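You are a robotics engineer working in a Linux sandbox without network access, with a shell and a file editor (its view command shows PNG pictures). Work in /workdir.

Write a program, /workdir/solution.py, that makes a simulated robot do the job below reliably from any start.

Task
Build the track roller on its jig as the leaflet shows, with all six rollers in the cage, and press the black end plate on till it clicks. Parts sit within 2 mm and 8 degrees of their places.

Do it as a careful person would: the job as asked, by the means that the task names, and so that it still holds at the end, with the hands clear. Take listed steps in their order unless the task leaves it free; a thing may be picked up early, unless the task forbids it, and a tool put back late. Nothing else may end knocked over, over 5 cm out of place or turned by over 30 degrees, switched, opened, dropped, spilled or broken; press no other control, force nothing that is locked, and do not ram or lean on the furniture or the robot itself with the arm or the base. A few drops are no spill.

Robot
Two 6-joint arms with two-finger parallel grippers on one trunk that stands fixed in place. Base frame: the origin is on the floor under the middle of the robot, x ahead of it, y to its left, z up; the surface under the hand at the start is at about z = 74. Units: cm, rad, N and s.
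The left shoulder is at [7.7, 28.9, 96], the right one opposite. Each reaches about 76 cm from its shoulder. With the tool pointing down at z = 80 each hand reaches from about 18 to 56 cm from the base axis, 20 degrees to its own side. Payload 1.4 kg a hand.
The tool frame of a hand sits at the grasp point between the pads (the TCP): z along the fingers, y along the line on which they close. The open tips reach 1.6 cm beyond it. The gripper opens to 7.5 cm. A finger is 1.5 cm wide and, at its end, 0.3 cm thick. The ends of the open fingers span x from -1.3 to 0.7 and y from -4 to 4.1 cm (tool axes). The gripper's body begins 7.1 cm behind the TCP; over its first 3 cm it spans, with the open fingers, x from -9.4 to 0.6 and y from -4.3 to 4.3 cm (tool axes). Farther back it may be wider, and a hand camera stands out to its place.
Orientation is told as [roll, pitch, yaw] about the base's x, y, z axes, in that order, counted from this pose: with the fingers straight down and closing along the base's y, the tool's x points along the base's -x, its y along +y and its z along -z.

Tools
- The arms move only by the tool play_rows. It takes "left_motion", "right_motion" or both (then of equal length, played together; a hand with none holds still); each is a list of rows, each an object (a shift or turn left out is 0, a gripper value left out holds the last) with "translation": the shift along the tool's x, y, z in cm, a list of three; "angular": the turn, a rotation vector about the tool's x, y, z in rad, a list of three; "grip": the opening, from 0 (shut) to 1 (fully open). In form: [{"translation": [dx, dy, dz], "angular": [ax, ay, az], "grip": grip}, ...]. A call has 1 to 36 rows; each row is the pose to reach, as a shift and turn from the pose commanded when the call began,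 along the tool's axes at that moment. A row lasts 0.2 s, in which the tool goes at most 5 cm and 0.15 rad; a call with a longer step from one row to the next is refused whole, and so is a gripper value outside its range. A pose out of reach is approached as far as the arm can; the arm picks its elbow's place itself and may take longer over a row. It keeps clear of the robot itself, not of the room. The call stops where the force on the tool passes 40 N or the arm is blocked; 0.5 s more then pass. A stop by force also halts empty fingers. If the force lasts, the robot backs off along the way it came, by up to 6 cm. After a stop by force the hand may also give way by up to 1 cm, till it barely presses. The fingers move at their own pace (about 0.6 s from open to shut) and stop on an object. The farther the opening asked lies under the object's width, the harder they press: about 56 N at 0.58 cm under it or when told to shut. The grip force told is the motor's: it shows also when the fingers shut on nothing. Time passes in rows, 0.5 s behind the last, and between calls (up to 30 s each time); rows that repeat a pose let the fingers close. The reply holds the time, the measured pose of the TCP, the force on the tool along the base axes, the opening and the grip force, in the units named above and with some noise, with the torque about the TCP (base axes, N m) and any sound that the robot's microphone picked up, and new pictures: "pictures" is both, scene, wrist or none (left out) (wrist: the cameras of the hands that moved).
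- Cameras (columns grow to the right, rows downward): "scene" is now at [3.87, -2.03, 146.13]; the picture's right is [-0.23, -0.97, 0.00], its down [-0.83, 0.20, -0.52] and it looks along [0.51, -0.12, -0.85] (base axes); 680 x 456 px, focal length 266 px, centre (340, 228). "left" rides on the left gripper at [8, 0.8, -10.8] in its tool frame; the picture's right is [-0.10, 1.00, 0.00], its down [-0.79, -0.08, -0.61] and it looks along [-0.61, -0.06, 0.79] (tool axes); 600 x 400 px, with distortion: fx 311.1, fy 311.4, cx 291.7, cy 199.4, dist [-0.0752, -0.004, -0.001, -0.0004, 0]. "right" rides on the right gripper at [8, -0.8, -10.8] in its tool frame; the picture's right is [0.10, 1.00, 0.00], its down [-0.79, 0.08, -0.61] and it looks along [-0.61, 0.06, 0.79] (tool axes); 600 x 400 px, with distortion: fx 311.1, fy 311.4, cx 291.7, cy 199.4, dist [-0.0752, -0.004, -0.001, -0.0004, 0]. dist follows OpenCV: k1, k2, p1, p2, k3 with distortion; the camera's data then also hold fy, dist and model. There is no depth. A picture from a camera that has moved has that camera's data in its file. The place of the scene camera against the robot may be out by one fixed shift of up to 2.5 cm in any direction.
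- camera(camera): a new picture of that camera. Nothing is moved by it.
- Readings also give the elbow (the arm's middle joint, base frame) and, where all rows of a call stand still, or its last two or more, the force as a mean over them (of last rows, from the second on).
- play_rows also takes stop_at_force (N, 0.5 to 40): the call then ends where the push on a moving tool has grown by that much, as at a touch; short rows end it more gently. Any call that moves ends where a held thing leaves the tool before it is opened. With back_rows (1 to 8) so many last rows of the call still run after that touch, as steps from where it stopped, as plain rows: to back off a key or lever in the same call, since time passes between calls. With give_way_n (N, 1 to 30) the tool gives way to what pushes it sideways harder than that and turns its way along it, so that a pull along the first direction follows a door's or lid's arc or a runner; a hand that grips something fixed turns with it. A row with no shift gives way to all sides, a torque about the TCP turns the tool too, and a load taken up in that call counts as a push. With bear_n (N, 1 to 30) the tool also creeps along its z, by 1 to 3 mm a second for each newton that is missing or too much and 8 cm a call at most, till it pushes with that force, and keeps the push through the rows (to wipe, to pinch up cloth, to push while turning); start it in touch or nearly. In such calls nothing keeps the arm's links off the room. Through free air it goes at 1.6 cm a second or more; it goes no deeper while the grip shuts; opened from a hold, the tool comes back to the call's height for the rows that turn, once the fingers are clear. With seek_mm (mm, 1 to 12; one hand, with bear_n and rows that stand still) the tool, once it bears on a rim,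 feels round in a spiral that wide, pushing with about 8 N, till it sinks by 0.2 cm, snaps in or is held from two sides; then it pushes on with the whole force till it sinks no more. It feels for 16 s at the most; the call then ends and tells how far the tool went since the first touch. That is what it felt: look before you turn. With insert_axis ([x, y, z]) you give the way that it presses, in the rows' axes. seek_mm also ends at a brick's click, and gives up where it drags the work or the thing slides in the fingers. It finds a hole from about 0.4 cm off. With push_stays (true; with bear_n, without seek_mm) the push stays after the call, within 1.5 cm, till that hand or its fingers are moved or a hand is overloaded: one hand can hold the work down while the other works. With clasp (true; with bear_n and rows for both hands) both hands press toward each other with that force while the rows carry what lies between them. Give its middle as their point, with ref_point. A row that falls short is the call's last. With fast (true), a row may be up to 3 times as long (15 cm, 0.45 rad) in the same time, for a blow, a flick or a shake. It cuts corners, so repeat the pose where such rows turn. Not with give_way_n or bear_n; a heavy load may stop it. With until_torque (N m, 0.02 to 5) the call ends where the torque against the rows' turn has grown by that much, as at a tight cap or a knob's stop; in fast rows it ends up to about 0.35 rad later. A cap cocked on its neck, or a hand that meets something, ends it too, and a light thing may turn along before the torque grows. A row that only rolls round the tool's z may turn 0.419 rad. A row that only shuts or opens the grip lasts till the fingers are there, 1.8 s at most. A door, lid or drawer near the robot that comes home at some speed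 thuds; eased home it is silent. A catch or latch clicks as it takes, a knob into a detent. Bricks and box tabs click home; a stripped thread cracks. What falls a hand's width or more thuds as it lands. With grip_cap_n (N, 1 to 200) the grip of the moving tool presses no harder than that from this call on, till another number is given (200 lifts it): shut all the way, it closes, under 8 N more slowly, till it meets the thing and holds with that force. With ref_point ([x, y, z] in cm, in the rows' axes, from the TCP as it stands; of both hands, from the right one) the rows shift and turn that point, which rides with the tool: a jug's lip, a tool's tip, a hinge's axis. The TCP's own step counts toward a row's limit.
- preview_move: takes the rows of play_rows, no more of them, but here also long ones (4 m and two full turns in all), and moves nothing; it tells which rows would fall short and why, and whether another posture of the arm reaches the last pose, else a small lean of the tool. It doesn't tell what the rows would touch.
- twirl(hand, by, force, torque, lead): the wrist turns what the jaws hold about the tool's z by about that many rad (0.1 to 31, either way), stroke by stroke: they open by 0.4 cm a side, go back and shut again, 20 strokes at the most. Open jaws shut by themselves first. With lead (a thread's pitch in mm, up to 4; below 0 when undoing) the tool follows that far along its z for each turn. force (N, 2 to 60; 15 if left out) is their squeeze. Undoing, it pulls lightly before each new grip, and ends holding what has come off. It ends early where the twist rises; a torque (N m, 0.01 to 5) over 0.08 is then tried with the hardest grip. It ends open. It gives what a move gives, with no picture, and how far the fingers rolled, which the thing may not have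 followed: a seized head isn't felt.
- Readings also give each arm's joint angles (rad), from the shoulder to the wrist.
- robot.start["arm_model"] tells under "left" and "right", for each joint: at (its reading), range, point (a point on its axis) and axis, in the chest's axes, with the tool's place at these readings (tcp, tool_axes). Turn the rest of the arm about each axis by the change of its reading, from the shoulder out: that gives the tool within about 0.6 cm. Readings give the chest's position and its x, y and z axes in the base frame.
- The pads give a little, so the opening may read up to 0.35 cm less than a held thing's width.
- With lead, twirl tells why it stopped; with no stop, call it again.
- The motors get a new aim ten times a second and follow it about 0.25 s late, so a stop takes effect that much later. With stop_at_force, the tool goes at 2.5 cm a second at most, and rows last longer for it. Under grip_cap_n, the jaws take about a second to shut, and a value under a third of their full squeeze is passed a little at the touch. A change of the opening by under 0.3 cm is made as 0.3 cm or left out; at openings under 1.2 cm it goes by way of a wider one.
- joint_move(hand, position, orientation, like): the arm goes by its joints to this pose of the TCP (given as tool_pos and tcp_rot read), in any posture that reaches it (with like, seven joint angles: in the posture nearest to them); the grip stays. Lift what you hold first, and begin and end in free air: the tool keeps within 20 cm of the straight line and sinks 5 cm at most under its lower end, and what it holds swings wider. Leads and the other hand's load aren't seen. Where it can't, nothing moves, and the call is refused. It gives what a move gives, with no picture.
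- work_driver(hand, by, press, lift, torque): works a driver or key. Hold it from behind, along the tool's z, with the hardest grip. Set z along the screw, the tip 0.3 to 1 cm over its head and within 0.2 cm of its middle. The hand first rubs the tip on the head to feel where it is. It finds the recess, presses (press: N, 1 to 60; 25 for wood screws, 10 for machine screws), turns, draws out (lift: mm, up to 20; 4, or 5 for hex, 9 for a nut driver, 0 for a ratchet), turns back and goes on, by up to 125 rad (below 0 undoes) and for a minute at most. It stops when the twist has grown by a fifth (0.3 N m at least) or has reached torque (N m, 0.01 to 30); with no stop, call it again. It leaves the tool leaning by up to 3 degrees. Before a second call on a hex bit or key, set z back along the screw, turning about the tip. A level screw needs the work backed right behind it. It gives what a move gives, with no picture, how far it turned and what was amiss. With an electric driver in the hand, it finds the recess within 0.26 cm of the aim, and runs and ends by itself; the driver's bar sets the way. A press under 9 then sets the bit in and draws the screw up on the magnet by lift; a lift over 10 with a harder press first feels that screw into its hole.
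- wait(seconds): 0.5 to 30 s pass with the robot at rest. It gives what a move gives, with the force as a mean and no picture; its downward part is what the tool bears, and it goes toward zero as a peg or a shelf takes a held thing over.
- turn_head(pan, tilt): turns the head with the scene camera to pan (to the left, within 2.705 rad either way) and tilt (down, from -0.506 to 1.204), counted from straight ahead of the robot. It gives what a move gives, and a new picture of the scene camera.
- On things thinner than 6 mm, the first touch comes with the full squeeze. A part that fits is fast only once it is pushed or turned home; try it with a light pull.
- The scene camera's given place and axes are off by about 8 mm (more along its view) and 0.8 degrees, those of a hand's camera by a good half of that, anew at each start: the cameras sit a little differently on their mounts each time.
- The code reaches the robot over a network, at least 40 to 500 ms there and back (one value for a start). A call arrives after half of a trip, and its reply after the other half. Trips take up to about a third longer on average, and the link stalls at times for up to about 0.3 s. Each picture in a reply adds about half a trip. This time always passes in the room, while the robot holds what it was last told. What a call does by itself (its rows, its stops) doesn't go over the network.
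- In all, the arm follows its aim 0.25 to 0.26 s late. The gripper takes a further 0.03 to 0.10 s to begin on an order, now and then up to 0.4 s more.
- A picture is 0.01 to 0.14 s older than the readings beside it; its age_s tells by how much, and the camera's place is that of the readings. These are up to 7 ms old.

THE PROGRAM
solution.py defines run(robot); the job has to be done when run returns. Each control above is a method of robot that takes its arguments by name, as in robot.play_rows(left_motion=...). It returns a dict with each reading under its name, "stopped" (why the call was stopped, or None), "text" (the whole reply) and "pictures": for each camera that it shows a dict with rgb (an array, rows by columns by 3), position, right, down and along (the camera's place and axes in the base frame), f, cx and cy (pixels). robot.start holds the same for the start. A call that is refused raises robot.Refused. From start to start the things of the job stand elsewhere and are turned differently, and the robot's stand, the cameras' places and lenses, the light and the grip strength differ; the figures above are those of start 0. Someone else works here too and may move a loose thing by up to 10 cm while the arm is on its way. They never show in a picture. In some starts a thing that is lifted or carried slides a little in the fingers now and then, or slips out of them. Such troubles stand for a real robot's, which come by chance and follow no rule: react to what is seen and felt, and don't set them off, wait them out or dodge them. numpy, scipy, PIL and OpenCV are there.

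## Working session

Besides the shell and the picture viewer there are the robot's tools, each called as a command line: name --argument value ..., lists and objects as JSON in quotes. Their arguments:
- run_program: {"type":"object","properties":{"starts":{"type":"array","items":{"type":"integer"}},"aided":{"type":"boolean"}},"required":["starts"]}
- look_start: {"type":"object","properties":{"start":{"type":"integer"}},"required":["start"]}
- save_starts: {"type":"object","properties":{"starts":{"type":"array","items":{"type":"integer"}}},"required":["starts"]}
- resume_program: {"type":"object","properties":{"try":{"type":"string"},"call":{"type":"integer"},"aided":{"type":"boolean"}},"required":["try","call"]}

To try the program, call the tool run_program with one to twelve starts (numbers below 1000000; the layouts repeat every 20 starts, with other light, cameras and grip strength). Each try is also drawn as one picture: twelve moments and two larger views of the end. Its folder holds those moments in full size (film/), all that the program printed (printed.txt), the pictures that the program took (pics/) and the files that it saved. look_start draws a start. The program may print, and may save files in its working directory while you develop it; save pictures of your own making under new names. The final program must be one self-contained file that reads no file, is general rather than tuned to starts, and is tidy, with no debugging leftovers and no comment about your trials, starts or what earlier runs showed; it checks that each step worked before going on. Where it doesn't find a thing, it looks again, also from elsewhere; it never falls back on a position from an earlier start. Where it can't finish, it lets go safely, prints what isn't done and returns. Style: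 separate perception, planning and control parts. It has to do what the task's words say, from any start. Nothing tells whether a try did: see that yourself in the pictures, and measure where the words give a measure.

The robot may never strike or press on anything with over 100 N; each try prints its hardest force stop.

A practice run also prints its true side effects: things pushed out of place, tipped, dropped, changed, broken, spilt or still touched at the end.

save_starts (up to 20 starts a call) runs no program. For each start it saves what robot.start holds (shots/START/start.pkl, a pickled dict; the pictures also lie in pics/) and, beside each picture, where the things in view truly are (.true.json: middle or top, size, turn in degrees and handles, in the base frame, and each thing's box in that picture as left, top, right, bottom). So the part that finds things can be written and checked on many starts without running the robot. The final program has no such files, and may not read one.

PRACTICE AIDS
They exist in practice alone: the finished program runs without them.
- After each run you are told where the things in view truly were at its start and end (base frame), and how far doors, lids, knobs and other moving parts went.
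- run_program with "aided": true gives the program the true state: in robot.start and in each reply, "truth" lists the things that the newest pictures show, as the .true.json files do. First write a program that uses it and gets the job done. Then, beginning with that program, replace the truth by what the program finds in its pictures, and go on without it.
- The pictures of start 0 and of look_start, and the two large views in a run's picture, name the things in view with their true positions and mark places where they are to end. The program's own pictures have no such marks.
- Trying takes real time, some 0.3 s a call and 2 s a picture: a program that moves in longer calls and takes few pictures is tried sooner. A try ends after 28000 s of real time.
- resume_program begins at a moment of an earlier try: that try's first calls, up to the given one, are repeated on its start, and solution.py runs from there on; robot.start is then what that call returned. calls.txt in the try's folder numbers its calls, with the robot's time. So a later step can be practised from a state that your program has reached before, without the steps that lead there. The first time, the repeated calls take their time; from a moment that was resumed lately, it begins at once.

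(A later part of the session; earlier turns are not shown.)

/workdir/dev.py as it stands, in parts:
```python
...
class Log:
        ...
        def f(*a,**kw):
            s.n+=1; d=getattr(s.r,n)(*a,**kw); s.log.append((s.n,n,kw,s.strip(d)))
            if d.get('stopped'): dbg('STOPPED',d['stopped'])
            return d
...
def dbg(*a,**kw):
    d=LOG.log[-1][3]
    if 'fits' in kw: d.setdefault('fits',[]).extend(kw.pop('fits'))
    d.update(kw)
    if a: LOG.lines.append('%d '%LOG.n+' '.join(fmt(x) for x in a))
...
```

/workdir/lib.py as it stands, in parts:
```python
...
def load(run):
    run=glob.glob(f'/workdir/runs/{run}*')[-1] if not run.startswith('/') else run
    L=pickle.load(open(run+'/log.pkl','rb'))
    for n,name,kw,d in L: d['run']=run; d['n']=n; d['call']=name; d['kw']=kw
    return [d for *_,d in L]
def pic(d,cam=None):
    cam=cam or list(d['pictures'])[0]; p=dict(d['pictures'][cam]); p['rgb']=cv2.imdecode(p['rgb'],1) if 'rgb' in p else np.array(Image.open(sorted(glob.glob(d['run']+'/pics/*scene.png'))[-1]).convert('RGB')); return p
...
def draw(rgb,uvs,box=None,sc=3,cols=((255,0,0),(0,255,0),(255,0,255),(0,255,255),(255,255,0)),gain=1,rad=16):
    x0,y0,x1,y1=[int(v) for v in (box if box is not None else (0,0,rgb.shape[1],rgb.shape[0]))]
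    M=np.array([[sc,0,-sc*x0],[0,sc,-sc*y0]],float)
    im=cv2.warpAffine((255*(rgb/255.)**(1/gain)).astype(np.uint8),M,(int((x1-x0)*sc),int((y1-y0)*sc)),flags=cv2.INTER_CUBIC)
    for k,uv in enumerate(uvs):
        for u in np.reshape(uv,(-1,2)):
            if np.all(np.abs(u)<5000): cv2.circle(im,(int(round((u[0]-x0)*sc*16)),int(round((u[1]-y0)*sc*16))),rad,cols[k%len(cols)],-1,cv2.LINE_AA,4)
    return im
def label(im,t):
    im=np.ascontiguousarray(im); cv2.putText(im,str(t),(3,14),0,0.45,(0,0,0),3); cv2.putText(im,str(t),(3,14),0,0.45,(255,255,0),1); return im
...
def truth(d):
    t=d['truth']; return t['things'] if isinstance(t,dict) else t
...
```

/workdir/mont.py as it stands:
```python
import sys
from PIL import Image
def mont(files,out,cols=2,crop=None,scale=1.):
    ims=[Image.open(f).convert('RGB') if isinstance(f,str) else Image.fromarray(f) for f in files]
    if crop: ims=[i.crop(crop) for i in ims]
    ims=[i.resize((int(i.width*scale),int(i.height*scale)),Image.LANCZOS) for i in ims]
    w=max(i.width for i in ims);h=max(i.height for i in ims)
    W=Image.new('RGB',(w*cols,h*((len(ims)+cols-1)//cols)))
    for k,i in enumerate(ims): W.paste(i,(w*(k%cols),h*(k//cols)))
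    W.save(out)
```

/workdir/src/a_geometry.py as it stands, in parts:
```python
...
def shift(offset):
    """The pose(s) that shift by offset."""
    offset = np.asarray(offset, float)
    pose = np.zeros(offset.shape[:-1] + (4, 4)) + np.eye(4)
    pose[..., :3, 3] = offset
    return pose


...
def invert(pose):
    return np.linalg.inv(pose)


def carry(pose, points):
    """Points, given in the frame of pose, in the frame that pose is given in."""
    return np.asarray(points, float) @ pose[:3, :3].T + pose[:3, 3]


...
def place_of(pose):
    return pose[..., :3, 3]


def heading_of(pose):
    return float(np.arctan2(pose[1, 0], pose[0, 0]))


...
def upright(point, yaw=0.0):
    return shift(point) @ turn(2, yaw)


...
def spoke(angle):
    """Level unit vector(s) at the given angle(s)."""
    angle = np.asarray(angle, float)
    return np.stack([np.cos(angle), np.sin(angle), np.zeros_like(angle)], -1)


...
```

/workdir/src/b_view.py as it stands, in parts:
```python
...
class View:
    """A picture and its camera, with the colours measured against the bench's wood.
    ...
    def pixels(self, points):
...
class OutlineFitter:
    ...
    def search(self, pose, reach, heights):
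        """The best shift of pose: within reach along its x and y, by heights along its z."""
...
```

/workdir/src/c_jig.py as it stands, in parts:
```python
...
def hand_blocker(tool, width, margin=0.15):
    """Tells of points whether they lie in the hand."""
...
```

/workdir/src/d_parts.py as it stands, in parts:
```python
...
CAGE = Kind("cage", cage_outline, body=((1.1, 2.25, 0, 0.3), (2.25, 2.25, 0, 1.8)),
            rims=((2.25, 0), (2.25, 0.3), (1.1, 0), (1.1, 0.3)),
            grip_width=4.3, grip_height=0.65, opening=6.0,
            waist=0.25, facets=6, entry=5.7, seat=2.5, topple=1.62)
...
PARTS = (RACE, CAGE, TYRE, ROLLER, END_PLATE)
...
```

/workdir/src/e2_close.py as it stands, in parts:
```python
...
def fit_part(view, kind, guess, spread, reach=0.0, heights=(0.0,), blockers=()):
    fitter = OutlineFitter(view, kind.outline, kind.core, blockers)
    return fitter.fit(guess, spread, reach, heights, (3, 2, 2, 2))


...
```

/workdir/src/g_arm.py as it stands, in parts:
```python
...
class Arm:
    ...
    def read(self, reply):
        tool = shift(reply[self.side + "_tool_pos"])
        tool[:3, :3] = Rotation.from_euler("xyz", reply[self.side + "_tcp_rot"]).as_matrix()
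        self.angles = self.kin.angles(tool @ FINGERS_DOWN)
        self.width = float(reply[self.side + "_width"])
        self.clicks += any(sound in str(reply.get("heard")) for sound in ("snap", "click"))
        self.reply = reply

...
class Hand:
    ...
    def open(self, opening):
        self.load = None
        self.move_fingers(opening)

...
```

```bash
cd /workdir && grep -E "recognise (cage|end)|locate (cage|end)|rummage" runs/052_start2215/dbg.txt | cut -c1-130 | head -50; cat src/d_parts.py | sed -n 1,140p
```

```text
106 recognise cage [30.2 33.4 74.0] 0.83 [[0.43 [1.6 -0.4 0.0]]]
106 locate cage 0.30 1.00 [-3.7 7.9 0.0]
112 recognise cage [30.6 33.2 74.0] 0.87 []
210 recognise cage [43.8 -22.6 74.0] 0.66 []
215 recognise cage [30.2 33.4 74.0] 0.89 [[1.00 [0.0 0.0 0.0]]]
215 locate cage 0.32 1.00 [7.2 3.8 0.0]
219 recognise cage [30.2 33.4 74.0] 1.00 [[1.00 [0.0 0.0 0.0]]]
219 locate cage 0.35 1.00 [7.4 5.1 0.0]
224 recognise cage [30.2 33.4 74.0] 1.00 [[0.88 [0.2 0.0 0.0]]]
224 locate cage 0.33 1.00 [2.6 -2.2 -0.0]
241 recognise end plate [54.2 9.3 74.0] 1.00 []
241 recognise end plate [54.2 9.3 74.0] 1.00 []
241 recognise end plate [54.2 9.3 74.0] 1.00 [[1.00 [0.0 -0.6 0.0]]]
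241 locate end plate 0.71 1.00 [2.5 1.7 -0.0]
241 rummage cage 0.35 [10.4 2.4 1.3] 15.75 end plate
241 recognise end plate [52.0 8.0 74.0] 1.00 []
241 recognise end plate [52.0 8.0 74.0] 1.00 []
241 recognise end plate [52.0 8.0 74.0] 1.00 []
241 recognise end plate [52.0 8.0 74.0] 1.00 [[0.47 [2.0 0.8 0.0]]]
241 locate end plate 0.64 1.00 [5.7 0.7 -0.0]
241 rummage cage 0.06 [8.2 1.1 2.5] 73.57 None
258 recognise end plate [53.8 8.5 74.0] 1.00 [[1.00 [0.4 0.4 0.0]]]
258 locate end plate 0.90 1.00 [2.3 -0.1 -0.0]
258 rummage cage 0.20 [10.0 1.6 1.5] 18.58 end plate
258 recognise end plate [52.1 7.7 74.0] 1.00 []
258 recognise end plate [52.1 7.7 74.0] 1.00 []
258 recognise end plate [52.1 7.7 74.0] 1.00 []
258 recognise end plate [52.1 7.7 74.0] 1.00 []
258 rummage cage -0.01 [8.3 0.8 2.2] 89.57 None
258 recognise end plate [39.6 -3.7 75.2] 1.00 []
258 recognise end plate [39.6 -3.7 75.2] 1.00 []
258 recognise end plate [39.6 -3.7 75.2] 1.00 []
258 recognise end plate [39.6 -3.7 75.2] 1.00 []
258 rummage cage 0.01 [-4.2 -10.6 3.7] 91.70 None
275 recognise end plate [45.7 8.1 74.8] 1.00 []
275 recognise end plate [45.7 8.1 74.8] 1.00 []
275 recognise end plate [45.7 8.1 74.8] 1.00 []
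275 recognise end plate [45.7 8.1 74.8] 1.00 []
275 rummage cage 0.03 [1.9 1.2 7.2] 92.87 None
291 recognise end plate [53.8 8.5 74.0] 1.00 [[1.00 [0.4 0.2 0.0]]]
291 locate end plate 0.90 1.00 [2.2 1.2 -0.0]
291 rummage cage 0.25 [10.0 1.6 1.5] 20.77 end plate
291 recognise end plate [52.0 8.1 74.0] 1.00 []
291 recognise end plate [52.0 8.1 74.0] 1.00 []
291 recognise end plate [52.0 8.1 74.0] 1.00 []
291 recognise end plate [52.0 8.1 74.0] 1.00 []
291 rummage cage -0.00 [8.1 1.2 2.8] 70.73 None
307 recognise end plate [26.4 -15.5 74.0] 1.00 []
307 recognise end plate [26.4 -15.5 74.0] 1.00 []
307 recognise end plate [26.4 -15.5 74.0] 1.00 []


# ======================================================================================
# Perception: the parts
# ======================================================================================

# A part's frame lies in the middle of its underside, with z along its axis. The cage's
# x points at a pocket.


def either_way(make_edge):
    """An edge whose background is unknown: it may show in brightness or in hue."""
    return np.vstack([make_edge(LIGHT, 0), make_edge(COOL, 0)])


def race_outline(eye):
    return np.vstack([either_way(lambda *look: ring_edge(eye, 2.585, 0.48, "all", *look, 60)),
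                      ring_edge(eye, 2.59, 0.02, "near", LIGHT, 0, 40),
                      ring_edge(eye, 0.49, 3.65, "all", LIGHT, 1, 40)])


PRONGS = turn(2, (np.arange(6) + 0.5) * np.pi / 3)
PRONG_WAIST = np.array([(2.15, 0.38, 1.45), (2.15, -0.38, 1.45), (1.25, 0, 1.45)])
PRONG_TIP = np.array([(2.1, 0.25, 1.8), (2.1, -0.25, 1.8), (1.42, 0, 1.8)])


def cage_outline(eye):
    edges = [ring_edge(eye, 1.1, 0.3, "near", COOL, -1, 36),
             ring_edge(eye, 1.1, 0, "far", COOL, -1, 36),
             ring_edge(eye, 2.24, 0, "near", COOL, 1), ring_edge(eye, 2.24, 0.28, "far", COOL, 1)]
    for waist, tip in zip(carried(PRONGS, PRONG_WAIST), carried(PRONGS, PRONG_TIP)):
        for k in range(3):
            out = np.cross(Z, tip[k] - tip[k - 1])
            edges += [line_edge(tip[k - 1], tip[k], out, LIGHT, 0, 2),
                      line_edge(waist[k] - 1.1 * Z, waist[k],
                                np.cross(Z, eye - waist[k]), LIGHT, 0, 3)]
            if k != 1:
                edges.append(line_edge(waist[k - 1], waist[k], out, LIGHT, 0, 2))
    return np.vstack(edges)


def prong_tips_outline(_eye):
    """What shows of the cage inside the tyre."""
    return np.vstack([line_edge(tip[2], tip[k], tip[k] - tip[1 - k], LIGHT, 0, 4)
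                      for tip in carried(PRONGS, PRONG_TIP) for k in (0, 1)])


def tyre_outline(eye):
    return np.vstack([either_way(lambda *look: ring_edge(eye, 2.89, 2.32, "all", *look, 60)),
                      either_way(lambda *look: ring_edge(eye, 2.34, 2.29, "all", *look, 48))])


def end_plate_outline(eye):
    return np.vstack([ring_edge(eye, 1.5, 0.8, "all", LIGHT, 1),
                      ring_edge(eye, 1.7, 0.8, "all", LIGHT, -1),
                      ring_edge(eye, 2.58, 0.78, "far", LIGHT, 0),
                      ring_edge(eye, 2.58, 0.02, "near", LIGHT, 0)])


def roller_outline(eye):
    """The bevel round the top. At a slant, its near side shows as a bright band."""
    if np.hypot(*eye[:2]) < 0.3 * eye[2]:
        return either_way(lambda *look: ring_edge(eye, 0.59, 1.9, "all", *look, 24))
    return np.vstack([either_way(lambda *look: ring_edge(eye, 0.6, 1.9, "far", *look, 24)),
                      ring_edge(eye, 0.6, 1.9, "near", LIGHT, -1, 24),
                      ring_edge(eye, 0.5, 2.0, "near", LIGHT, 0, 24)])


@dataclass(frozen=True)
class Kind:
    """A kind of part: its shape, how it is held, and how high it sits on the jig.

    body: its tubes (inner and outer radius, foot, top). rims: the circles (radius, height)
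    that show as edges. grip_height: of the fingertips over its underside. waist: where on
    its axis it is gripped when it lies askew. facets: in how many equal steps round it the
    fingers may take hold (0 for anywhere). entry: the height at which its underside may
    first meet the work on the jig. fall: from how high it is let go there. topple: the lean
    at which it comes to rest if it is knocked over.
    """

    name: str
    outline: object
    body: tuple
    grip_width: float
    grip_height: float
    opening: float
    rims: tuple = ()
    waist: float = 0.0
    facets: int = 0
    entry: float = 0.0
    seat: float = 0.0
    fall: float = -0.1
    topple: float = np.inf

    @property
    def radius(self):
        return max(tube[1] for tube in self.body)

    @property
    def height(self):
        return max(tube[3] for tube in self.body)

    @property
    def core(self):
        """The body, a little shrunk, so that it doesn't hide its own edges."""
        return tuple((inner + 0.1 * (inner > 0), outer - 0.1, foot + 0.08, top - 0.08)
                     for inner, outer, foot, top in self.body)

    @property
    def bulk(self):
        """Tubes that are mostly filled with the part's stuff."""
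        return ((1.2, 2.15, 0, 1.4),) if self.outline is cage_outline else self.core

    @property
    def corners(self):
        return [(outer, z) for _, outer, foot, top in self.body for z in (foot, top)]

    @property
    def skin(self):
        """Points on the part's rims and in its walls."""
        walls = [((inner + outer) / 2, (foot + top) / 2) for inner, outer, foot, top in self.body]
        return np.vstack([radius * spoke(np.arange(12) * np.pi / 6) + z * Z
                          for radius, z in self.corners + walls])

    def contour(self, eye):
        """An outline that holds from every side."""
        return np.vstack([ring_edge(eye, radius, z, "all", LIGHT, 0, int(60 * radius))
                          for radius, z in self.rims]
                         + [wall_edges(eye, outer, foot, top, LIGHT, 0, int(10 * (top - foot)))
                            for _, outer, foot, top in self.body])


RACE = Kind("inner race", race_outline, body=((0, 2.6, 0, 0.5), (0, 1.0, 0, 2.9), (0, 0.8, 0, 3.7)),
            rims=((2.6, 0), (2.6, 0.5), (1.0, 0.5), (1.0, 2.9), (0.8, 3.7), (0.49, 3.7), (0.49, 0)),
            grip_width=2.0, grip_height=1.3, opening=4.4,
            waist=0.25, entry=3.9, seat=2.0, topple=2.08)
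CAGE = Kind("cage", cage_outline, body=((1.1, 2.25, 0, 0.3), (2.25, 2.25, 0, 1.8)),
            rims=((2.25, 0), (2.25, 0.3), (1.1, 0), (1.1, 0.3)),
            grip_width=4.3, grip_height=0.65, opening=6.0,
            waist=0.25, facets=6, entry=5.7, seat=2.5, topple=1.62)
```

```bash
cd /workdir && grep -E "^(69|70|71|72|73)[0-9] " runs/052_start2215/dbg.txt | cut -c1-110 | head -30; cat src/b_view.py | sed -n '/^class View/,/^def sharpest\|^class OutlineFitter/p' | head -120; sed -n '/^class OutlineFitter/,$p' src/b_view.py
```

```text
692 jig 0.83 0.51 [-0.8 -0.1 0.5 -0.3 0.4 0.0]
692 jig 0.83 0.51 [-0.8 -0.1 0.5 -0.3 0.3 0.0]
692 turned 0.83 0.73 0.28
692 work roller 0.00 0.75 1.00 [0.0 -0.2 0.3 0.3 0.0 -0.0]
692 work roller 1.26 0.71 1.00 [-0.8 0.5 11.6 -0.4 -0.7 -0.0]
692 work roller 2.10 0.54 1.00 [-1.8 0.3 20.2 -0.3 -1.7 -0.0]
692 work roller 0.00 0.60 1.00 [-0.3 -0.6 -1.2 1.1 -0.4 -0.0]
692 work roller 2.10 0.29 1.00 [0.9 -0.2 21.5 0.3 1.0 0.0]
692 work roller 0.00 0.63 0.73 [0.1 -0.8 -0.1 0.7 0.0 -0.0]
692 work roller 1.26 0.28 1.00 [0.1 0.4 13.2 -0.4 -0.0 0.0]
692   feet [-0.4 -0.1] [-1.8 0.6] [-1.0 -0.1]
692 work roller 0.00 0.75 1.00 [-0.1 0.4 -0.3 -0.4 -0.1 -0.0]
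692 work roller 1.26 0.58 1.00 [0.7 -0.3 11.9 0.3 0.8 -0.0]
692 work roller 2.10 0.62 1.00 [-0.0 0.4 20.8 -0.5 -0.0 0.0]
692 work roller 0.00 0.67 0.79 [-0.0 0.1 -0.4 -0.2 -0.1 -0.0]
692 work roller 0.00 0.66 1.00 [-0.3 0.2 0.1 -0.4 -0.3 -0.0]
692 work roller 2.10 0.56 1.00 [-2.1 0.0 22.3 0.0 -1.8 -0.0]
692   feet [-0.4 0.4] [-0.4 0.0] [-0.5 0.0]
692 work roller 0.00 0.82 0.92 [-0.2 -0.4 -0.0 0.3 -0.2 -0.0]
692 work roller 1.26 0.54 1.00 [-0.6 -0.2 12.6 0.2 -0.6 -0.0]
692 work roller 2.10 0.65 1.00 [-1.8 0.5 20.8 -0.5 -1.9 -0.0]
692 work roller 0.00 0.68 0.98 [0.5 -0.4 -1.1 0.3 0.3 0.0]
692 work roller 0.00 0.67 1.00 [0.5 -0.3 -0.4 0.3 0.5 -0.0]
692   feet [-0.1 0.6] [-1.4 0.2] [-0.8 0.3]
692 work roller 0.00 0.80 0.83 [0.8 0.0 -0.7 -0.2 0.9 0.0]
692 work roller 1.26 0.68 1.00 [-0.9 -0.1 11.6 0.0 -0.8 0.0]
692 work roller 2.10 0.56 1.00 [-0.0 -0.5 20.3 0.6 0.1 -0.0]
692 work roller 0.00 0.67 0.90 [0.6 0.5 -1.1 -0.8 0.6 -0.0]
692 work roller 0.00 0.72 0.90 [0.1 0.3 -0.5 -0.4 0.1 -0.0]
692 work roller 2.10 0.44 1.00 [-0.1 0.3 21.3 -0.2 0.2 -0.0]
class View:
    """A picture and its camera, with the colours measured against the bench's wood.

    light: brightness, 1 on wood. cool: blue beyond the wood's share, 0 on wood in any
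    shade, above 0 on steel, paper and the jig, below 0 on brass and tape. hue: the like,
    but regardless of brightness. green: beyond the wood's share. The blockers tell what
    stands in the camera's way.
    """

    def __init__(self, picture, pose, blockers=()):
        self.pose, self.blockers = pose, list(blockers)
        self.focal = np.array([picture["f"], picture.get("fy", picture["f"])], float)
        self.centre = np.array([picture["cx"], picture["cy"]], float) - 0.5
        self.lens = np.array(picture.get("dist", np.zeros(5)), float)
        rgb = np.asarray(picture["rgb"], np.float32)
        self.size = np.array(rgb.shape[1::-1])
        red, green, blue = rgb[::3, ::3].reshape(-1, 3).T
        wood = wood_among(red, blue)
        share = float(np.median(blue[wood] / (red[wood] + 1)))
        level = float(np.median(red[wood])) + 1
        self.light = rgb.sum(-1) / (float(np.median((red + green + blue)[wood])) + 1)
        green = np.log((rgb[..., 1] + 12) / np.sqrt((rgb[..., 0] + 12) * (rgb[..., 2] + 12)))
        self.green = green - np.median(green[::3, ::3].ravel()[wood])
        self.cool = (rgb[..., 2] - share * rgb[..., 0]) / level
        self.hue = np.log((rgb[..., 2] + 12 * share) / (share * (rgb[..., 0] + 12)))

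    @property
    def eye(self):
        return self.pose[:3, 3]

    @cached_property
    def steel(self):
        grey = ramp(-np.abs(ndimage.uniform_filter(self.green, 3) + 0.06), -0.3, -0.2)
        return ramp(self.hue, 0.15, 0.35) * ramp(-self.hue, -1.0, -0.85) * grey

    @cached_property
    def mirror(self):
        """Steel, also where it mirrors something black."""
        return np.maximum(self.steel, ramp(-self.light, -0.32, -0.2))

    @cached_property
    def brass(self):
        return ramp(-self.hue, 0.1, 0.3)

    @cached_property
    def foreign(self):
        """Neither wood nor yellow tape."""
        return ramp(self.hue, 0.18, 0.35)

    @cached_property
    def wood(self):
        return 1 - self.foreign

    @cached_property
    def shade(self):
        return -np.log(np.clip(self.light, 0.1, 1.3))

    @cached_property
    def unblocked(self):
        """1 at the pixels that no blocker close to the camera covers."""
        spots = np.stack(np.meshgrid(*(np.arange(2, size, 4) for size in self.size)), -1)
        rays = np.dstack([(spots - self.centre) / self.focal, np.ones(spots.shape[:2])])
        points = carry(self.pose, rays[..., None, :] * np.arange(5, 15, 0.25)[:, None])
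        covered = np.zeros(spots.shape[:2], bool)
        for contains in self.blockers:
            covered |= contains(points).any(-1)
        clear = ~ndimage.binary_dilation(covered, iterations=2)
        return cv2.resize(clear.astype(np.float32), tuple(self.size.tolist()))

    def pixels(self, points):
        local = (np.asarray(points, float) - self.eye) @ self.pose[:3, :3]
        x, y = (local[..., i] / np.maximum(local[..., 2], 1e-3) for i in (0, 1))
        k1, k2, p1, p2, k3 = self.lens
        r2 = np.minimum(x * x + y * y, 2.5)
        gain = 1 + r2 * (k1 + r2 * (k2 + r2 * k3))
        bent = (x * gain + 2 * p1 * x * y + p2 * (r2 + 2 * x * x),
                y * gain + 2 * p2 * x * y + p1 * (r2 + 2 * y * y))
        return np.stack(bent, -1) * self.focal + self.centre

    def shows(self, pixels, border=3):
        return np.all((pixels >= border) & (pixels <= self.size - 1 - border), axis=-1)

    def has_clear(self, pixels):
        """1 at the pixels that lie in the picture and that no blocker covers."""
        return self.shows(pixels) * self.sample(self.unblocked, pixels)

    @staticmethod
    def sample(channel, pixels, smooth=cv2.INTER_LINEAR):
        spots = np.clip(pixels, -1e3, 1e4).astype(np.float32).reshape(-1, 2)
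        count = len(spots)
        spots = np.resize(spots, (count // 1024 + 1, 1024, 2))
        values = cv2.remap(channel, spots, None, smooth, borderMode=cv2.BORDER_REPLICATE)
        return values.ravel()[:count].reshape(pixels.shape[:-1])


class Grid:
    """A square of cells on the bench."""

    def __init__(self, middle, reach, cell):
        self.cell = cell
        steps = np.arange(-round(reach / cell), round(reach / cell) + 1) * cell
        self.corner = np.asarray(middle, float)[:2] + steps[0]
        self.xy = np.stack(np.meshgrid(steps, steps, indexing="ij"), -1) + np.asarray(middle)[:2]

    def points(self, z):
        return np.dstack([self.xy, np.full(self.xy.shape[:2], z)])

    def lookup(self, values, points):
        index = np.rint((np.asarray(points)[..., :2] - self.corner) / self.cell).astype(int)
        index = np.clip(index, 0, len(values) - 1)
        return values[index[..., 0], index[..., 1]]

    def mean_over(self, values, shape, reach):
        """For each cell, the mean of values over shape(x, y), laid around that cell."""
        offsets = Grid((0, 0), reach, self.cell).xy
        kernel = shape(offsets[..., 0], offsets[..., 1]).astype(np.float32)
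        return cv2.filter2D(values.astype(np.float32), -1, kernel / kernel.sum())


def ramp(values, low, high):
class OutlineFitter:
    """Finds the pose at which a thing's outline lies on the edges of a view."""

    def __init__(self, view, outline, body=(), blockers=()):
        self.view, self.outline, self.body = view, outline, body
        self.blockers = view.blockers + list(blockers)
        self.channels = (view.light, view.cool, view.hue)

    def lay_out(self, pose):
        """The rows in sight, their pixels, the way across them there, and their share."""
        rows = self.outline(carry(invert(pose), self.view.eye))
        blockers = self.blockers + ([tubes(pose, self.body)] if self.body else [])
        clear = in_sight(self.view, carry(pose, rows[:, :3]), blockers)
        rows = rows[clear]
        pixels, along, across = (self.view.pixels(carry(pose, rows[:, :3] + 0.01 * way))
                                 for way in (0, rows[:, 3:6], rows[:, 6:9]))
        normals = unit(along - pixels)[:, ::-1] * [1, -1]
        normals *= np.sign(((across - pixels) * normals).sum(1))[:, None]
        return rows, pixels, normals, clear.mean()

    def values(self, rows, pixels, smooth=cv2.INTER_LINEAR):
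        """Each row's channel at its pixels, in units of the faintest edge."""
        values = np.zeros(pixels.shape[:-1], np.float32)
        for index, channel in enumerate(self.channels):
            mine = rows[:, 9] == index
            if mine.any():
                values[mine] = View.sample(channel, pixels[mine], smooth) / FAINTEST[index]
        return values

    def search(self, pose, reach, heights):
        """The best shift of pose: within reach along its x and y, by heights along its z."""
        rows, _, normals, _ = self.lay_out(pose)
        if len(rows) < 6:
            return pose
        cell = max(1.5 * np.linalg.norm(place_of(pose) - self.view.eye) / self.view.focal[0],
                   reach / 22)
        offsets = Grid((0, 0), reach, cell).points(0).reshape(-1, 3)
        offsets = offsets[np.linalg.norm(offsets, axis=1) <= reach]
        offsets = np.vstack([offsets + height * Z for height in heights])
        spots = self.view.pixels(carry(pose, rows[:, None, :3] + offsets))
        across = 2.0 * normals[:, None]
        rise = self.values(rows, spots + across) - self.values(rows, spots - across)
        rise = np.where(rows[:, 10:] == 0, np.abs(rise) - 1.5, rise * rows[:, 10:])
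        return pose @ shift(offsets[np.argmax(np.tanh(rise / 6).sum(0))])

    def find_edges(self, rows, pixels, normals, window):
        """How far across each row the edge lies, in pixels, and how clear it is (0 to 1)."""
        steps = np.arange(-2 * window - 5, 2 * window + 5.1) / 2
        spots = pixels[:, None] + normals[:, None] * steps[:, None]
        profiles = self.values(rows, spots, cv2.INTER_CUBIC)
        slope = 2 * ndimage.gaussian_filter1d(profiles, 1.4, order=1)
        slope = np.where(rows[:, 10:] == 0, np.abs(slope), slope * rows[:, 10:])
        before, here, after = slope[:, 3:-5], slope[:, 4:-4], slope[:, 5:-3]
        peaks = np.where((here >= before) & (here > after), np.maximum(here, 0), 0)
        best = np.argmax(peaks * np.exp(-0.5 * (steps[4:-4] / window) ** 2), axis=1)
        before, here, after, peak = (a[np.arange(len(rows)), best]
                                     for a in (before, here, after, peaks))
        offset = (steps[4:-4][best]
                  + 0.25 * (before - after) / np.minimum(before - 2 * here + after, -1e-6))
        return np.where(peak > 0, offset, 0), ramp(peak, 0.4, 1.4)

    def refine(self, pose, guess, spread, windows):
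        """Pulls pose onto the edges; spread says how far each freedom may leave guess."""
        firmness = np.diag(1 / np.square(spread))
        for window in windows:
            rows, pixels, normals, seen = self.lay_out(pose)
            if len(rows) < 6:
                return Fit(guess)
            offsets, clarity = self.find_edges(rows, pixels, normals, window)
            points = rows[:, :3]
            pull = np.stack([((self.view.pixels(carry(pose, points + 1e-3 * way)) - pixels)
                              * normals).sum(1) / 1e-3 for way in (X, Y, Z)], 1)
            pull = np.c_[pull, np.cross(points, pull)]
            step = np.zeros(6)
            for scale in (1.0, 0.5, 0.3, 0.25):
                weights = clarity / (1 + ((offsets - pull @ step) / (scale * window)) ** 2) ** 2
                weights = weights / (0.35 * window) ** 2
                doubt = np.linalg.inv(pull.T @ (pull * weights[:, None]) + firmness)
                step = doubt @ (pull.T @ (weights * offsets) - firmness @ step_between(guess, pose))
            pose = pose @ nudge(step)
        support = np.mean(clarity * (np.abs(offsets - pull @ step) < 0.9))
        return Fit(pose, float(support), float(seen), doubt)

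    def fit(self, guess, spread, reach=0.0, heights=(0.0,), windows=(4, 3, 2, 2)):
        start = self.search(guess, reach, heights) if reach else guess
        return self.refine(start, guess, spread, windows)
```

```bash
cd /workdir && cat > t91.py <<'E'
# t91.py run n.. : crop round the fitted part, with the fitted outline
from lib import *
KIND={k.name:k for k in PARTS}
ims=[]
for arg in sys.argv[1:]:
    run,ns=arg.split(':'); L=load(run)
    for n in map(int,ns.split(',')):
        d=L[n]; p=pic(d); v=View(p,d['pose']); fits=[f for f in d.get('fits',[]) if f[0]!='jig']
        name,pose=fits[-1]; k=KIND[name]; o=k.outline(carry(invert(pose),v.eye)); uv=v.pixels(carry(pose,o[:,:3]))
        c=v.pixels(carry(pose,k.height/2*Z)); r=311/np.linalg.norm(v.eye-place_of(pose))*(k.radius+1.2)
        for u in ([],[uv]): ims.append(cv2.resize(label(draw(p['rgb'],u,box=(*(c-r),*(c+r)),sc=300/2/r),n),(300,300)))
mont(ims,'a.png',6)
E
python t91.py 052_start2215:106,215,224,700,709 052_start2219:213,221,231,240
```

```text
(no output)
```

View /workdir/a.png

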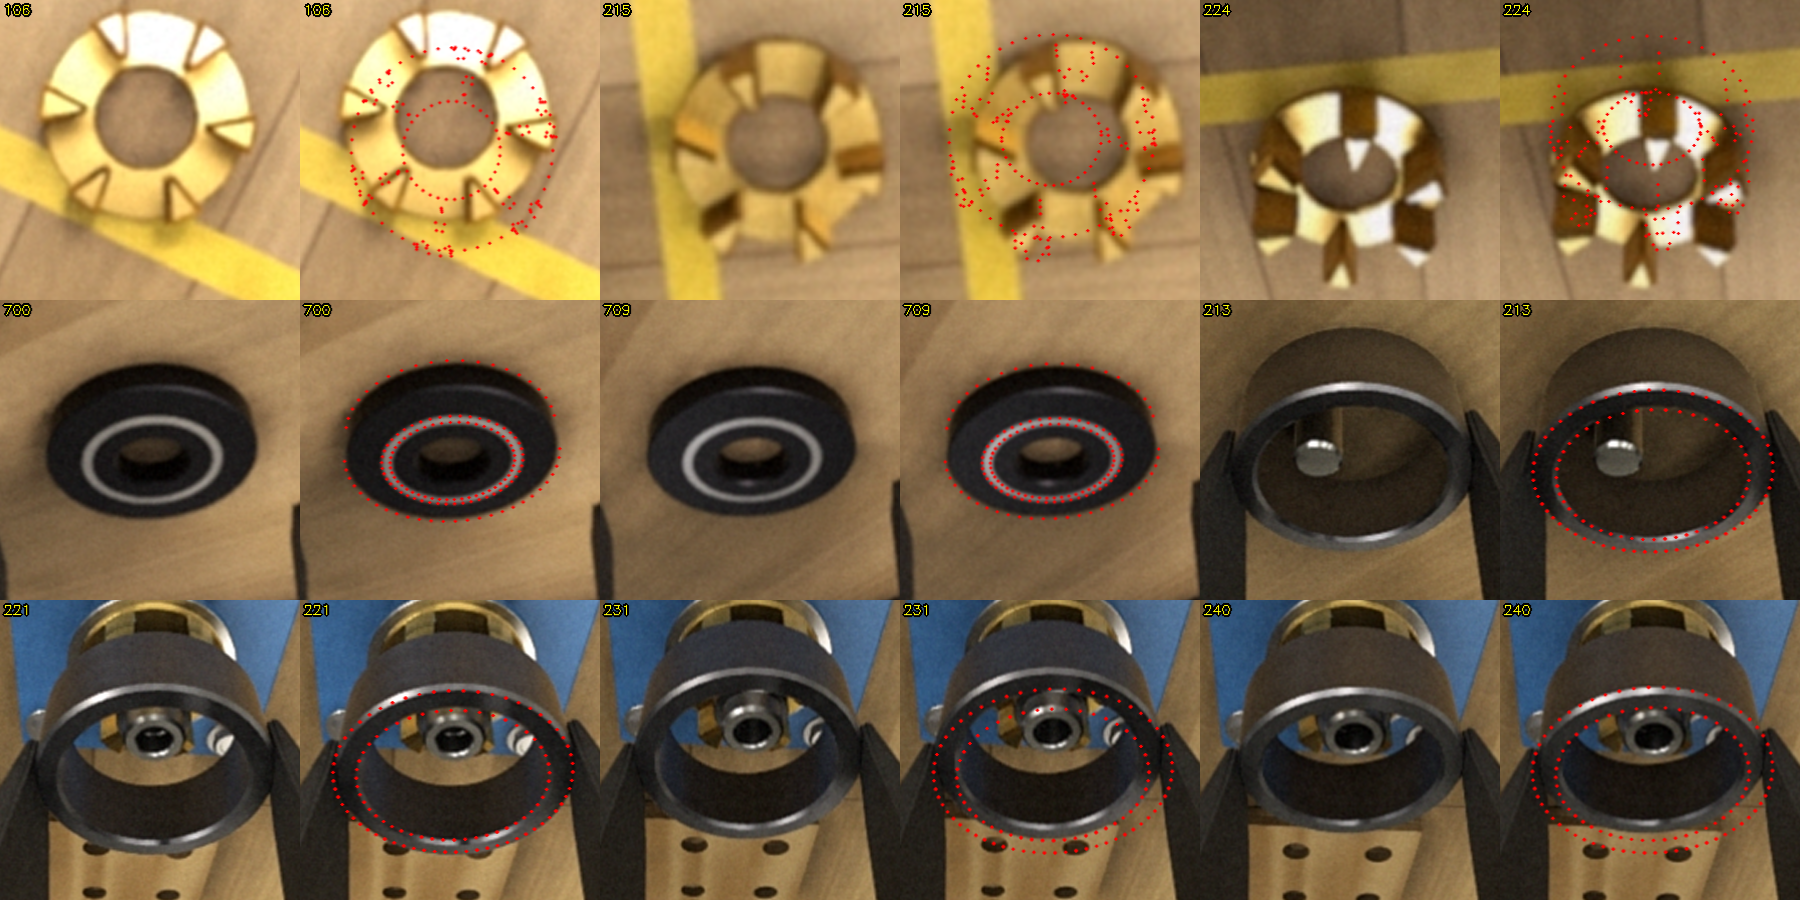

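```bash
cd /workdir && grep -E "^(69[3-9]|7[0-3][0-9]) " runs/052_start2215/dbg.txt | cut -c1-110 | head -24; python - <<'E'
import glob,re,collections
runs=[r for r in sorted(glob.glob('/workdir/runs/*/dbg.txt')) if int(r.split('/')[3][:3])>=30]
print(len(runs), collections.Counter(r.split('/')[3][:3] for r in runs))
C=collections.defaultdict(collections.Counter); gone=collections.Counter()
for r in runs:
    kind=None;n=0;first=None
    for l in open(r).read().splitlines()+['0 TAKE end [']:
        m=re.match(r'\d+ TAKE (.*?) \[',l)
        if m:
            if kind and n:
                C[kind][n]+=1
                if n>2 and kind!='roller': print(r.split('/')[3],kind,n)
            kind=m.group(1);n=0;first=None
        m=re.match(r'\d+   in (\S+)',l)
        if m:
            first=first or m.group(1); n+=m.group(1)==first
        m=re.search(r'MISHAP the (.*) is no longer',l)
        if m: gone[m.group(1)]+=1
for k in C: print(k,sorted(C[k].items()))
print(gone)
E
```

```text
696 jig 0.81 0.42 [0.5 0.5 -0.8 0.0 0.1 -0.1]
696 recognise end plate [54.0 9.0 74.0] 1.00 [[1.00 [0.4 -0.2 0.0]]]
696 locate end plate 0.86 1.00 [1.2 1.3 -0.0]
696 TAKE end plate [54.5 8.9 74.0] left 2.00 [340.0 22.0] [330.0 22.0]
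700 locate end plate 0.42 1.00 [-2.2 -0.3 -0.0]
700 MISHAP the end plate is no longer there
705 jig 0.85 0.43 [0.7 0.3 -0.8 0.1 0.2 -0.0]
705 recognise end plate [54.5 8.9 74.0] 1.00 [[1.00 [-0.2 -0.2 0.0]]]
705 locate end plate 0.89 1.00 [2.0 1.9 -0.0]
705 TAKE end plate [54.5 8.9 74.0] left 2.10 [310.0 22.0] [330.0 22.0]
709 jig 0.86 0.39 [-0.2 1.0 -0.2 -0.1 0.7 0.0]
709 locate end plate 0.43 1.00 [-2.5 -0.4 -0.0]
709 MISHAP the end plate is no longer there
714 jig 0.83 0.43 [0.9 0.1 -0.5 0.0 0.1 -0.0]
714 recognise end plate [54.5 8.9 74.0] 1.00 [[1.00 [-0.2 -0.2 0.0]]]
714 locate end plate 0.88 1.00 [2.0 1.9 -0.0]
719 jig 0.96 0.38 [0.7 0.7 0.8 0.0 0.1 -0.1]
719 jig 0.96 0.38 [0.7 0.7 0.8 0.0 0.1 -0.1]
719 turned 0.51 0.31 -18.01
727 jig 0.91 0.46 [-0.3 -0.5 -0.8 -0.2 0.3 0.0]
727 jig 0.91 0.46 [-0.3 -0.5 -0.7 -0.2 0.3 -0.0]
727 turned 0.83 0.25 0.60
731 jig 0.86 0.41 [0.0 0.7 1.1 0.0 0.1 0.2]
731 jig 0.86 0.41 [0.0 0.7 1.1 0.0 0.1 0.2]
141 Counter({'032': 12, '033': 12, '035': 12, '038': 12, '042': 12, '050': 12, '030': 8, '044': 8, '048': 8, '049': 8, '037': 6, '039': 6, '040': 6, '041': 6, '034': 4, '045': 4, '031': 2, '052': 2, '047': 1})
033_start412 end plate 3
033_start423 end plate 6
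037_start1130 cage 3
038_start1303 end plate 3
040_start1405 tyre 6
040_start1405 tyre 4
042_start1474 cage 4
048_start1824 cage 4
052_start2219 tyre 6
inner race [(1, 129), (2, 1)]
cage [(1, 120), (2, 7), (3, 1), (4, 2)]
tyre [(1, 126), (2, 3), (4, 1), (6, 2)]
roller [(1, 715), (2, 49), (3, 11), (4, 2), (5, 1), (6, 2)]
end plate [(1, 115), (2, 6), (3, 2), (6, 1)]
Counter({'end plate': 14, 'fallen roller': 7, 'roller': 5, 'inner race': 3})
```

```bash
cd /workdir && nproc && free -g | head -2 && cat > t92.py <<'E'
# dataset of views with a held big part, and of views in which a big part is located on the table
from lib import *
from multiprocessing import Pool
import re
NAME={'inner race':'flanged inner race','cage':'brass cage','tyre':'steel tyre','end plate':'black end plate'}
def one(run):
    try: L=load(run)
    except Exception as e: return []
    lines=open(run+'/dbg.txt').read().splitlines(); by={}
    for l in lines:
        m=re.match(r'(\d+) (.*)',l)
        if m: by.setdefault(int(m.group(1)),[]).append(m.group(2))
    out=[]
    for d in L:
        if 'pose' not in d or not d['pictures']: continue
        fits=d.get('fits',[]); big=[f for f in fits if f[0] in NAME]; ls=by.get(d['n'],[])
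        held=d.get('load') and d['load'][0] in NAME
        rec=[l for l in ls if re.match(r'(recognise|locate) (inner race|cage|tyre|end plate)',l)]
        if held or rec:
            side=list(d['pictures'])[0]
            out.append(dict(run=run.split('/')[-1],n=d['n'],pictures=d['pictures'],pose=d['pose'],tool=d['tool'],width=d['width'],load=d.get('load'),fits=fits,lines=ls,truth=truth(d) if 'truth' in d else None))
    return out
runs=[r for r in sorted(glob.glob('/workdir/runs/*')) if int(r.split('/')[3][:3])>=32 and glob.glob(r+'/log.pkl')]
with Pool(4) as p: D=sum(p.map(one,runs,1),[])
print(len(runs),len(D),sum(bool(d['load']) for d in D),sum(d['truth'] is not None for d in D))
pickle.dump(D,open('big.pkl','wb'))
E
time python t92.py; ls -la big.pkl; python - <<'E'
import glob,re
for r in sorted(glob.glob('/workdir/runs/0[3-5]*/dbg.txt')):
    ls=open(r).read().splitlines()
    for i,l in enumerate(ls):
        if re.search('MISHAP the (end plate|inner race|cage|tyre) is no longer',l): print(r.split('/')[3],ls[i-1][:50],end=' | ')
E
```

```text
2
               total        used        free      shared  buff/cache   available
Mem:               3           0           3           0           0           3
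131 4264 1958 4237
-rw-r--r-- 1 agent agent 1493178705 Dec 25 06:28 big.pkl
041_start1418 249 locate inner race 0.24 0.91 [1.8 -1.8 0.0] | 042_start1450 118 locate inner race 0.04 0.91 [-2.2 -6.2 0.0] | 042_start1453 418 locate end plate 0.43 1.00 [-1.0 -1.0 -0.0] | 042_start1453 428 locate end plate 0.42 1.00 [-1.6 -1.2 -0.0] | 044_start1312 96 locate inner race 0.09 0.99 [-6.6 2.6 -0.0] | 044_start1453 426 locate end plate 0.44 1.00 [-1.1 -0.6 -0.0] | 044_start1457 474 locate end plate 0.45 1.00 [4.1 -2.2 0.0] | 044_start1457 502 locate end plate 0.35 1.00 [3.2 1.2 0.0] | 044_start1457 529 locate end plate 0.44 1.00 [3.9 -0.7 -0.0] | 044_start1457 557 locate end plate 0.33 1.00 [3.0 -0.4 0.0] | 044_start1457 678 locate end plate 0.39 1.00 [4.3 -0.9 0.0] | 044_start1457 798 locate end plate 0.29 1.00 [1.8 -0.6 0.0] | 044_start1457 921 locate end plate 0.38 1.00 [5.1 -0.0 0.0] | 044_start1457 1042 locate end plate 0.34 1.00 [0.7 -0.0 0.0] | 050_start2133 413 locate end plate 0.35 1.00 [-2.1 -0.6 -0.0] | 052_start2215 700 locate end plate 0.42 1.00 [-2.2 -0.3 -0.0] | 052_start2215 709 locate end plate 0.43 1.00 [-2.5 -0.4 -0.0] | 
real	0m13.547s
user	0m17.161s
sys	0m5.651s
```

```bash
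cd /workdir && rm big.pkl && mkdir -p /tmp/big && sed -i 's#^    return out$#    pickle.dump(out,open("/tmp/big/"+run.split("/")[-1]+".pkl","wb")); return [dict(load=o["load"],truth=o["truth"] and 1) for o in out]#; /open(.big.pkl/d; s/Pool(4)/Pool(2)/' t92.py && python t92.py && sed -n '/^TYRE = /,$p' src/d_parts.py && sed -n '/^def ring_edge/,/^class OutlineFitter/p' src/b_view.py | head -60; cat > t93.py <<'E'
# located parts: support with the height fixed / free; wider reach
from lib import *
from multiprocessing import Pool
import re
KIND={k.name:k for k in PARTS}
NAME={'inner race':'flanged inner race','cage':'brass cage','tyre':'steel tyre','end plate':'black end plate'}
def one(f):
    out=[]; rng=np.random.default_rng(0)
    for d in pickle.load(open(f,'rb')):
        if d['load']: continue
        ls=[l for l in d['lines'] if l.startswith('locate ')]; rec=any(l.startswith('recognise') for l in d['lines'])
        fits=[x for x in d['fits'] if x[0] in NAME]
        if len(ls)!=1 or not fits or any('rummage' in l for l in d['lines']): continue
        name,pose=fits[0]; k=KIND[name]
        if name not in ls[0]: continue
        v=View(pic(d),d['pose'],[hand_blocker(d['tool'],d['width']+0.1)])
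        pose=upright(place_of(pose),heading_of(pose)); res=[]
        for dz in (0.01,0.3):
            fit=fit_part(v,k,pose,[0.8,0.8,dz,0.003,0.003,0.1 if k is CAGE else 1e-4],0.8)
            res+=[fit.support,fit.pose[2,3]-pose[2,3]]
        a=rng.uniform(0,7); away=shift((2*k.radius+1.5)*spoke(a))@pose
        res+=[fit_part(v,k,away,[0.8,0.8,dz,0.003,0.003,0.1 if k is CAGE else 1e-4],r).support for dz,r in ((0.01,0.8),(0.3,0.8),(0.3,1.8))]
        out.append((d['run'],d['n'],name,rec,*res))
    return out
with Pool(2) as p: R=sum(p.map(one,sorted(glob.glob('/tmp/big/0[45]*')),1),[])
pickle.dump(R,open('r93.pkl','wb'))
for name in NAME:
    for rec in (True,False):
        A=np.array([r[4:] for r in R if r[2]==name and r[3]==rec])
        print(name,'steep' if rec else 'slant',len(A),'fixed',np.percentile(A[:,0],(0,2,10,50)),'free',np.percentile(A[:,2],(0,2,10,50)),'dz',np.percentile(A[:,3],(2,50,98)))
        print('      nothing there: ',[np.percentile(A[:,c],(90,99)).round(2) for c in (4,5,6)])
E
time python t93.py
```

```text
131 4264 1958 4237
TYRE = Kind("tyre", tyre_outline, body=((2.33, 2.95, 0, 2.35),),
            rims=((2.93, 0), (2.93, 2.35), (2.33, 0), (2.33, 2.35)),
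            grip_width=5.9, grip_height=0.9, opening=7.5,
            waist=1.3, entry=4.5, seat=2.5, topple=np.pi / 2)
ROLLER = Kind("roller", roller_outline, body=((0, 0.6, 0, 2.0),), rims=((0.6, 0.05), (0.6, 1.95)),
              grip_width=1.2, grip_height=1.2, opening=2.7,
              waist=1.55, entry=4.9, seat=2.8, fall=1.05)
FALLEN_ROLLER = Kind("fallen roller", None, body=((0, 1.1, 0, 1.2),),
                     grip_width=1.2, grip_height=0.2, opening=2.7, facets=2)
END_PLATE = Kind("end plate", end_plate_outline, body=((0.85, 2.6, 0, 0.8),),
                 rims=((2.6, 0), (2.6, 0.8), (0.85, 0), (0.85, 0.8), (1.5, 0.8), (1.7, 0.8)),
                 grip_width=5.2, grip_height=0.15, opening=6.9, waist=0.4, entry=5.7, seat=4.9)
PARTS = (RACE, CAGE, TYRE, ROLLER, END_PLATE)
PITCH_RADIUS = 1.66


@dataclass(eq=False)
class Thing:
    """A part on the bench or on the jig. A fallen roller's x lies along its axis.

    score: how much it looks like such a part. sure: it has been seen from close by.
    """

    kind: Kind
    pose: np.ndarray
    score: float = 1.0
    sure: bool = False

    @property
    def foot(self):
        return place_of(self.pose)

    @property
    def middle(self):
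        return carry(self.pose, self.kind.height / 2 * Z)

    @property
    def askew(self):
        return lean_of(self.pose) > 0.15

    @property
    def part(self):
        """The kind of part it is, however it lies."""
        return ROLLER if self.kind is FALLEN_ROLLER else self.kind

    @property
    def as_part(self):
        """The thing as a part of that kind, with z along its axis."""
        if self.kind is not FALLEN_ROLLER:
            return self
        end = self.pose @ shift([-ROLLER.height / 2, 0, ROLLER.radius])
        return Thing(ROLLER, end @ turn(1, np.pi / 2))

    @property
    def claim(self):
        """Its claim to its spot. Bits of the larger parts may look like rollers."""
        return 2.0 if self.sure else min(self.score, 0.62 if self.part is ROLLER else 1.0)
def ring_edge(eye, radius, z, side, channel, sense, count=48, middle=(0, 0, 0)):
    """A level circle: its "near" or "far" side as seen from eye, or "all" of it."""
    out = spoke((np.arange(count) + 0.5) * 2 * np.pi / count)
    points = middle + radius * out + z * Z
    near = ((eye - points) * out).sum(1) > 0
    rows = edge_rows(points, np.cross(Z, out), out, channel, sense)
    return rows[{"near": near, "far": ~near, "all": near | True}[side]]


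def wall_edges(eye, radius, low, high, channel, sense, count=6):
    """The two sides of an upright cylinder as seen from eye."""
    half = np.arccos(min(radius / max(np.hypot(*eye[:2]), 1e-6), 1))
    outs = spoke(np.arctan2(eye[1], eye[0]) + np.array([-half, half]))
    return np.vstack([line_edge(radius * out + low * Z, radius * out + high * Z, out,
                                channel, sense, count) for out in outs])


def tubes(pose, shape):
    """Tells of points whether they lie in tubes (inner and outer radius, foot, top)."""
    to_local = invert(pose)

    def contains(points):
        local = carry(to_local, points)
        radius, z = np.hypot(local[..., 0], local[..., 1]), local[..., 2]
        return np.any([(radius >= inner) & (radius < outer) & (z > foot) & (z < top)
                       for inner, outer, foot, top in shape], axis=0)
    return contains


def in_sight(view, points, blockers):
    """Which points the camera sees past the blockers (tests like that of tubes)."""
    clear = view.shows(view.pixels(points))
    steps = np.r_[np.arange(0.2, 3, 0.1), np.arange(3, 22, 0.3)]
    to_eye = view.eye - points
    lengths = np.minimum(steps, np.linalg.norm(to_eye, axis=-1)[..., None] - 3)
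    rays = points[..., None, :] + unit(to_eye)[..., None, :] * lengths[..., None]
    for contains in blockers:
        clear &= ~contains(rays).any(-1)
    return clear


@dataclass
class Fit:
    pose: np.ndarray
    support: float = 0.0
    seen: float = 0.0
    doubt: np.ndarray = None


class OutlineFitter:
inner race steep 138 fixed [0.053 0.115 0.158 0.877] free [0.053 0.119 0.152 0.933] dz [-0.332 -0.128  0.384]
      nothing there:  [array([0.24, 0.34]), array([0.24, 0.34]), array([0.28, 0.38])]
inner race slant 151 fixed [0.054 0.392 0.722 0.87 ] free [0.052 0.52  0.812 0.883] dz [-0.239 -0.069  0.314]
      nothing there:  [array([0.23, 0.32]), array([0.24, 0.32]), array([0.28, 0.33])]
cage steep 74 fixed [0.249 0.338 0.451 0.539] free [0.25  0.347 0.467 0.595] dz [-0.086  0.327  0.57 ]
      nothing there:  [array([0.17, 0.21]), array([0.17, 0.21]), array([0.18, 0.23])]
cage slant 130 fixed [0.337 0.397 0.45  0.532] free [0.436 0.459 0.487 0.551] dz [-0.195  0.084  0.55 ]
      nothing there:  [array([0.17, 0.26]), array([0.17, 0.25]), array([0.18, 0.26])]
tyre steep 73 fixed [0.458 0.494 0.529 0.601] free [0.554 0.556 0.567 0.611] dz [-0.396 -0.211  0.063]
      nothing there:  [array([0.23, 0.28]), array([0.25, 0.29]), array([0.24, 0.35])]
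tyre slant 143 fixed [0.381 0.477 0.519 0.619] free [0.482 0.535 0.589 0.641] dz [-0.209  0.046  0.207]
      nothing there:  [array([0.27, 0.34]), array([0.27, 0.41]), array([0.26, 0.4 ])]
end plate steep 82 fixed [0.17  0.543 0.668 0.987] free [0.177 0.57  0.671 0.995] dz [-0.164  0.04   0.438]
      nothing there:  [array([0.17, 0.26]), array([0.17, 0.28]), array([0.19, 0.25])]
end plate slant 136 fixed [0.302 0.335 0.458 0.902] free [0.281 0.383 0.819 0.993] dz [-0.301 -0.092  0.286]
      nothing there:  [array([0.2 , 0.32]), array([0.22, 0.32]), array([0.22, 0.25])]
real	1m2.875s
user	2m0.336s
sys	0m3.117s
```

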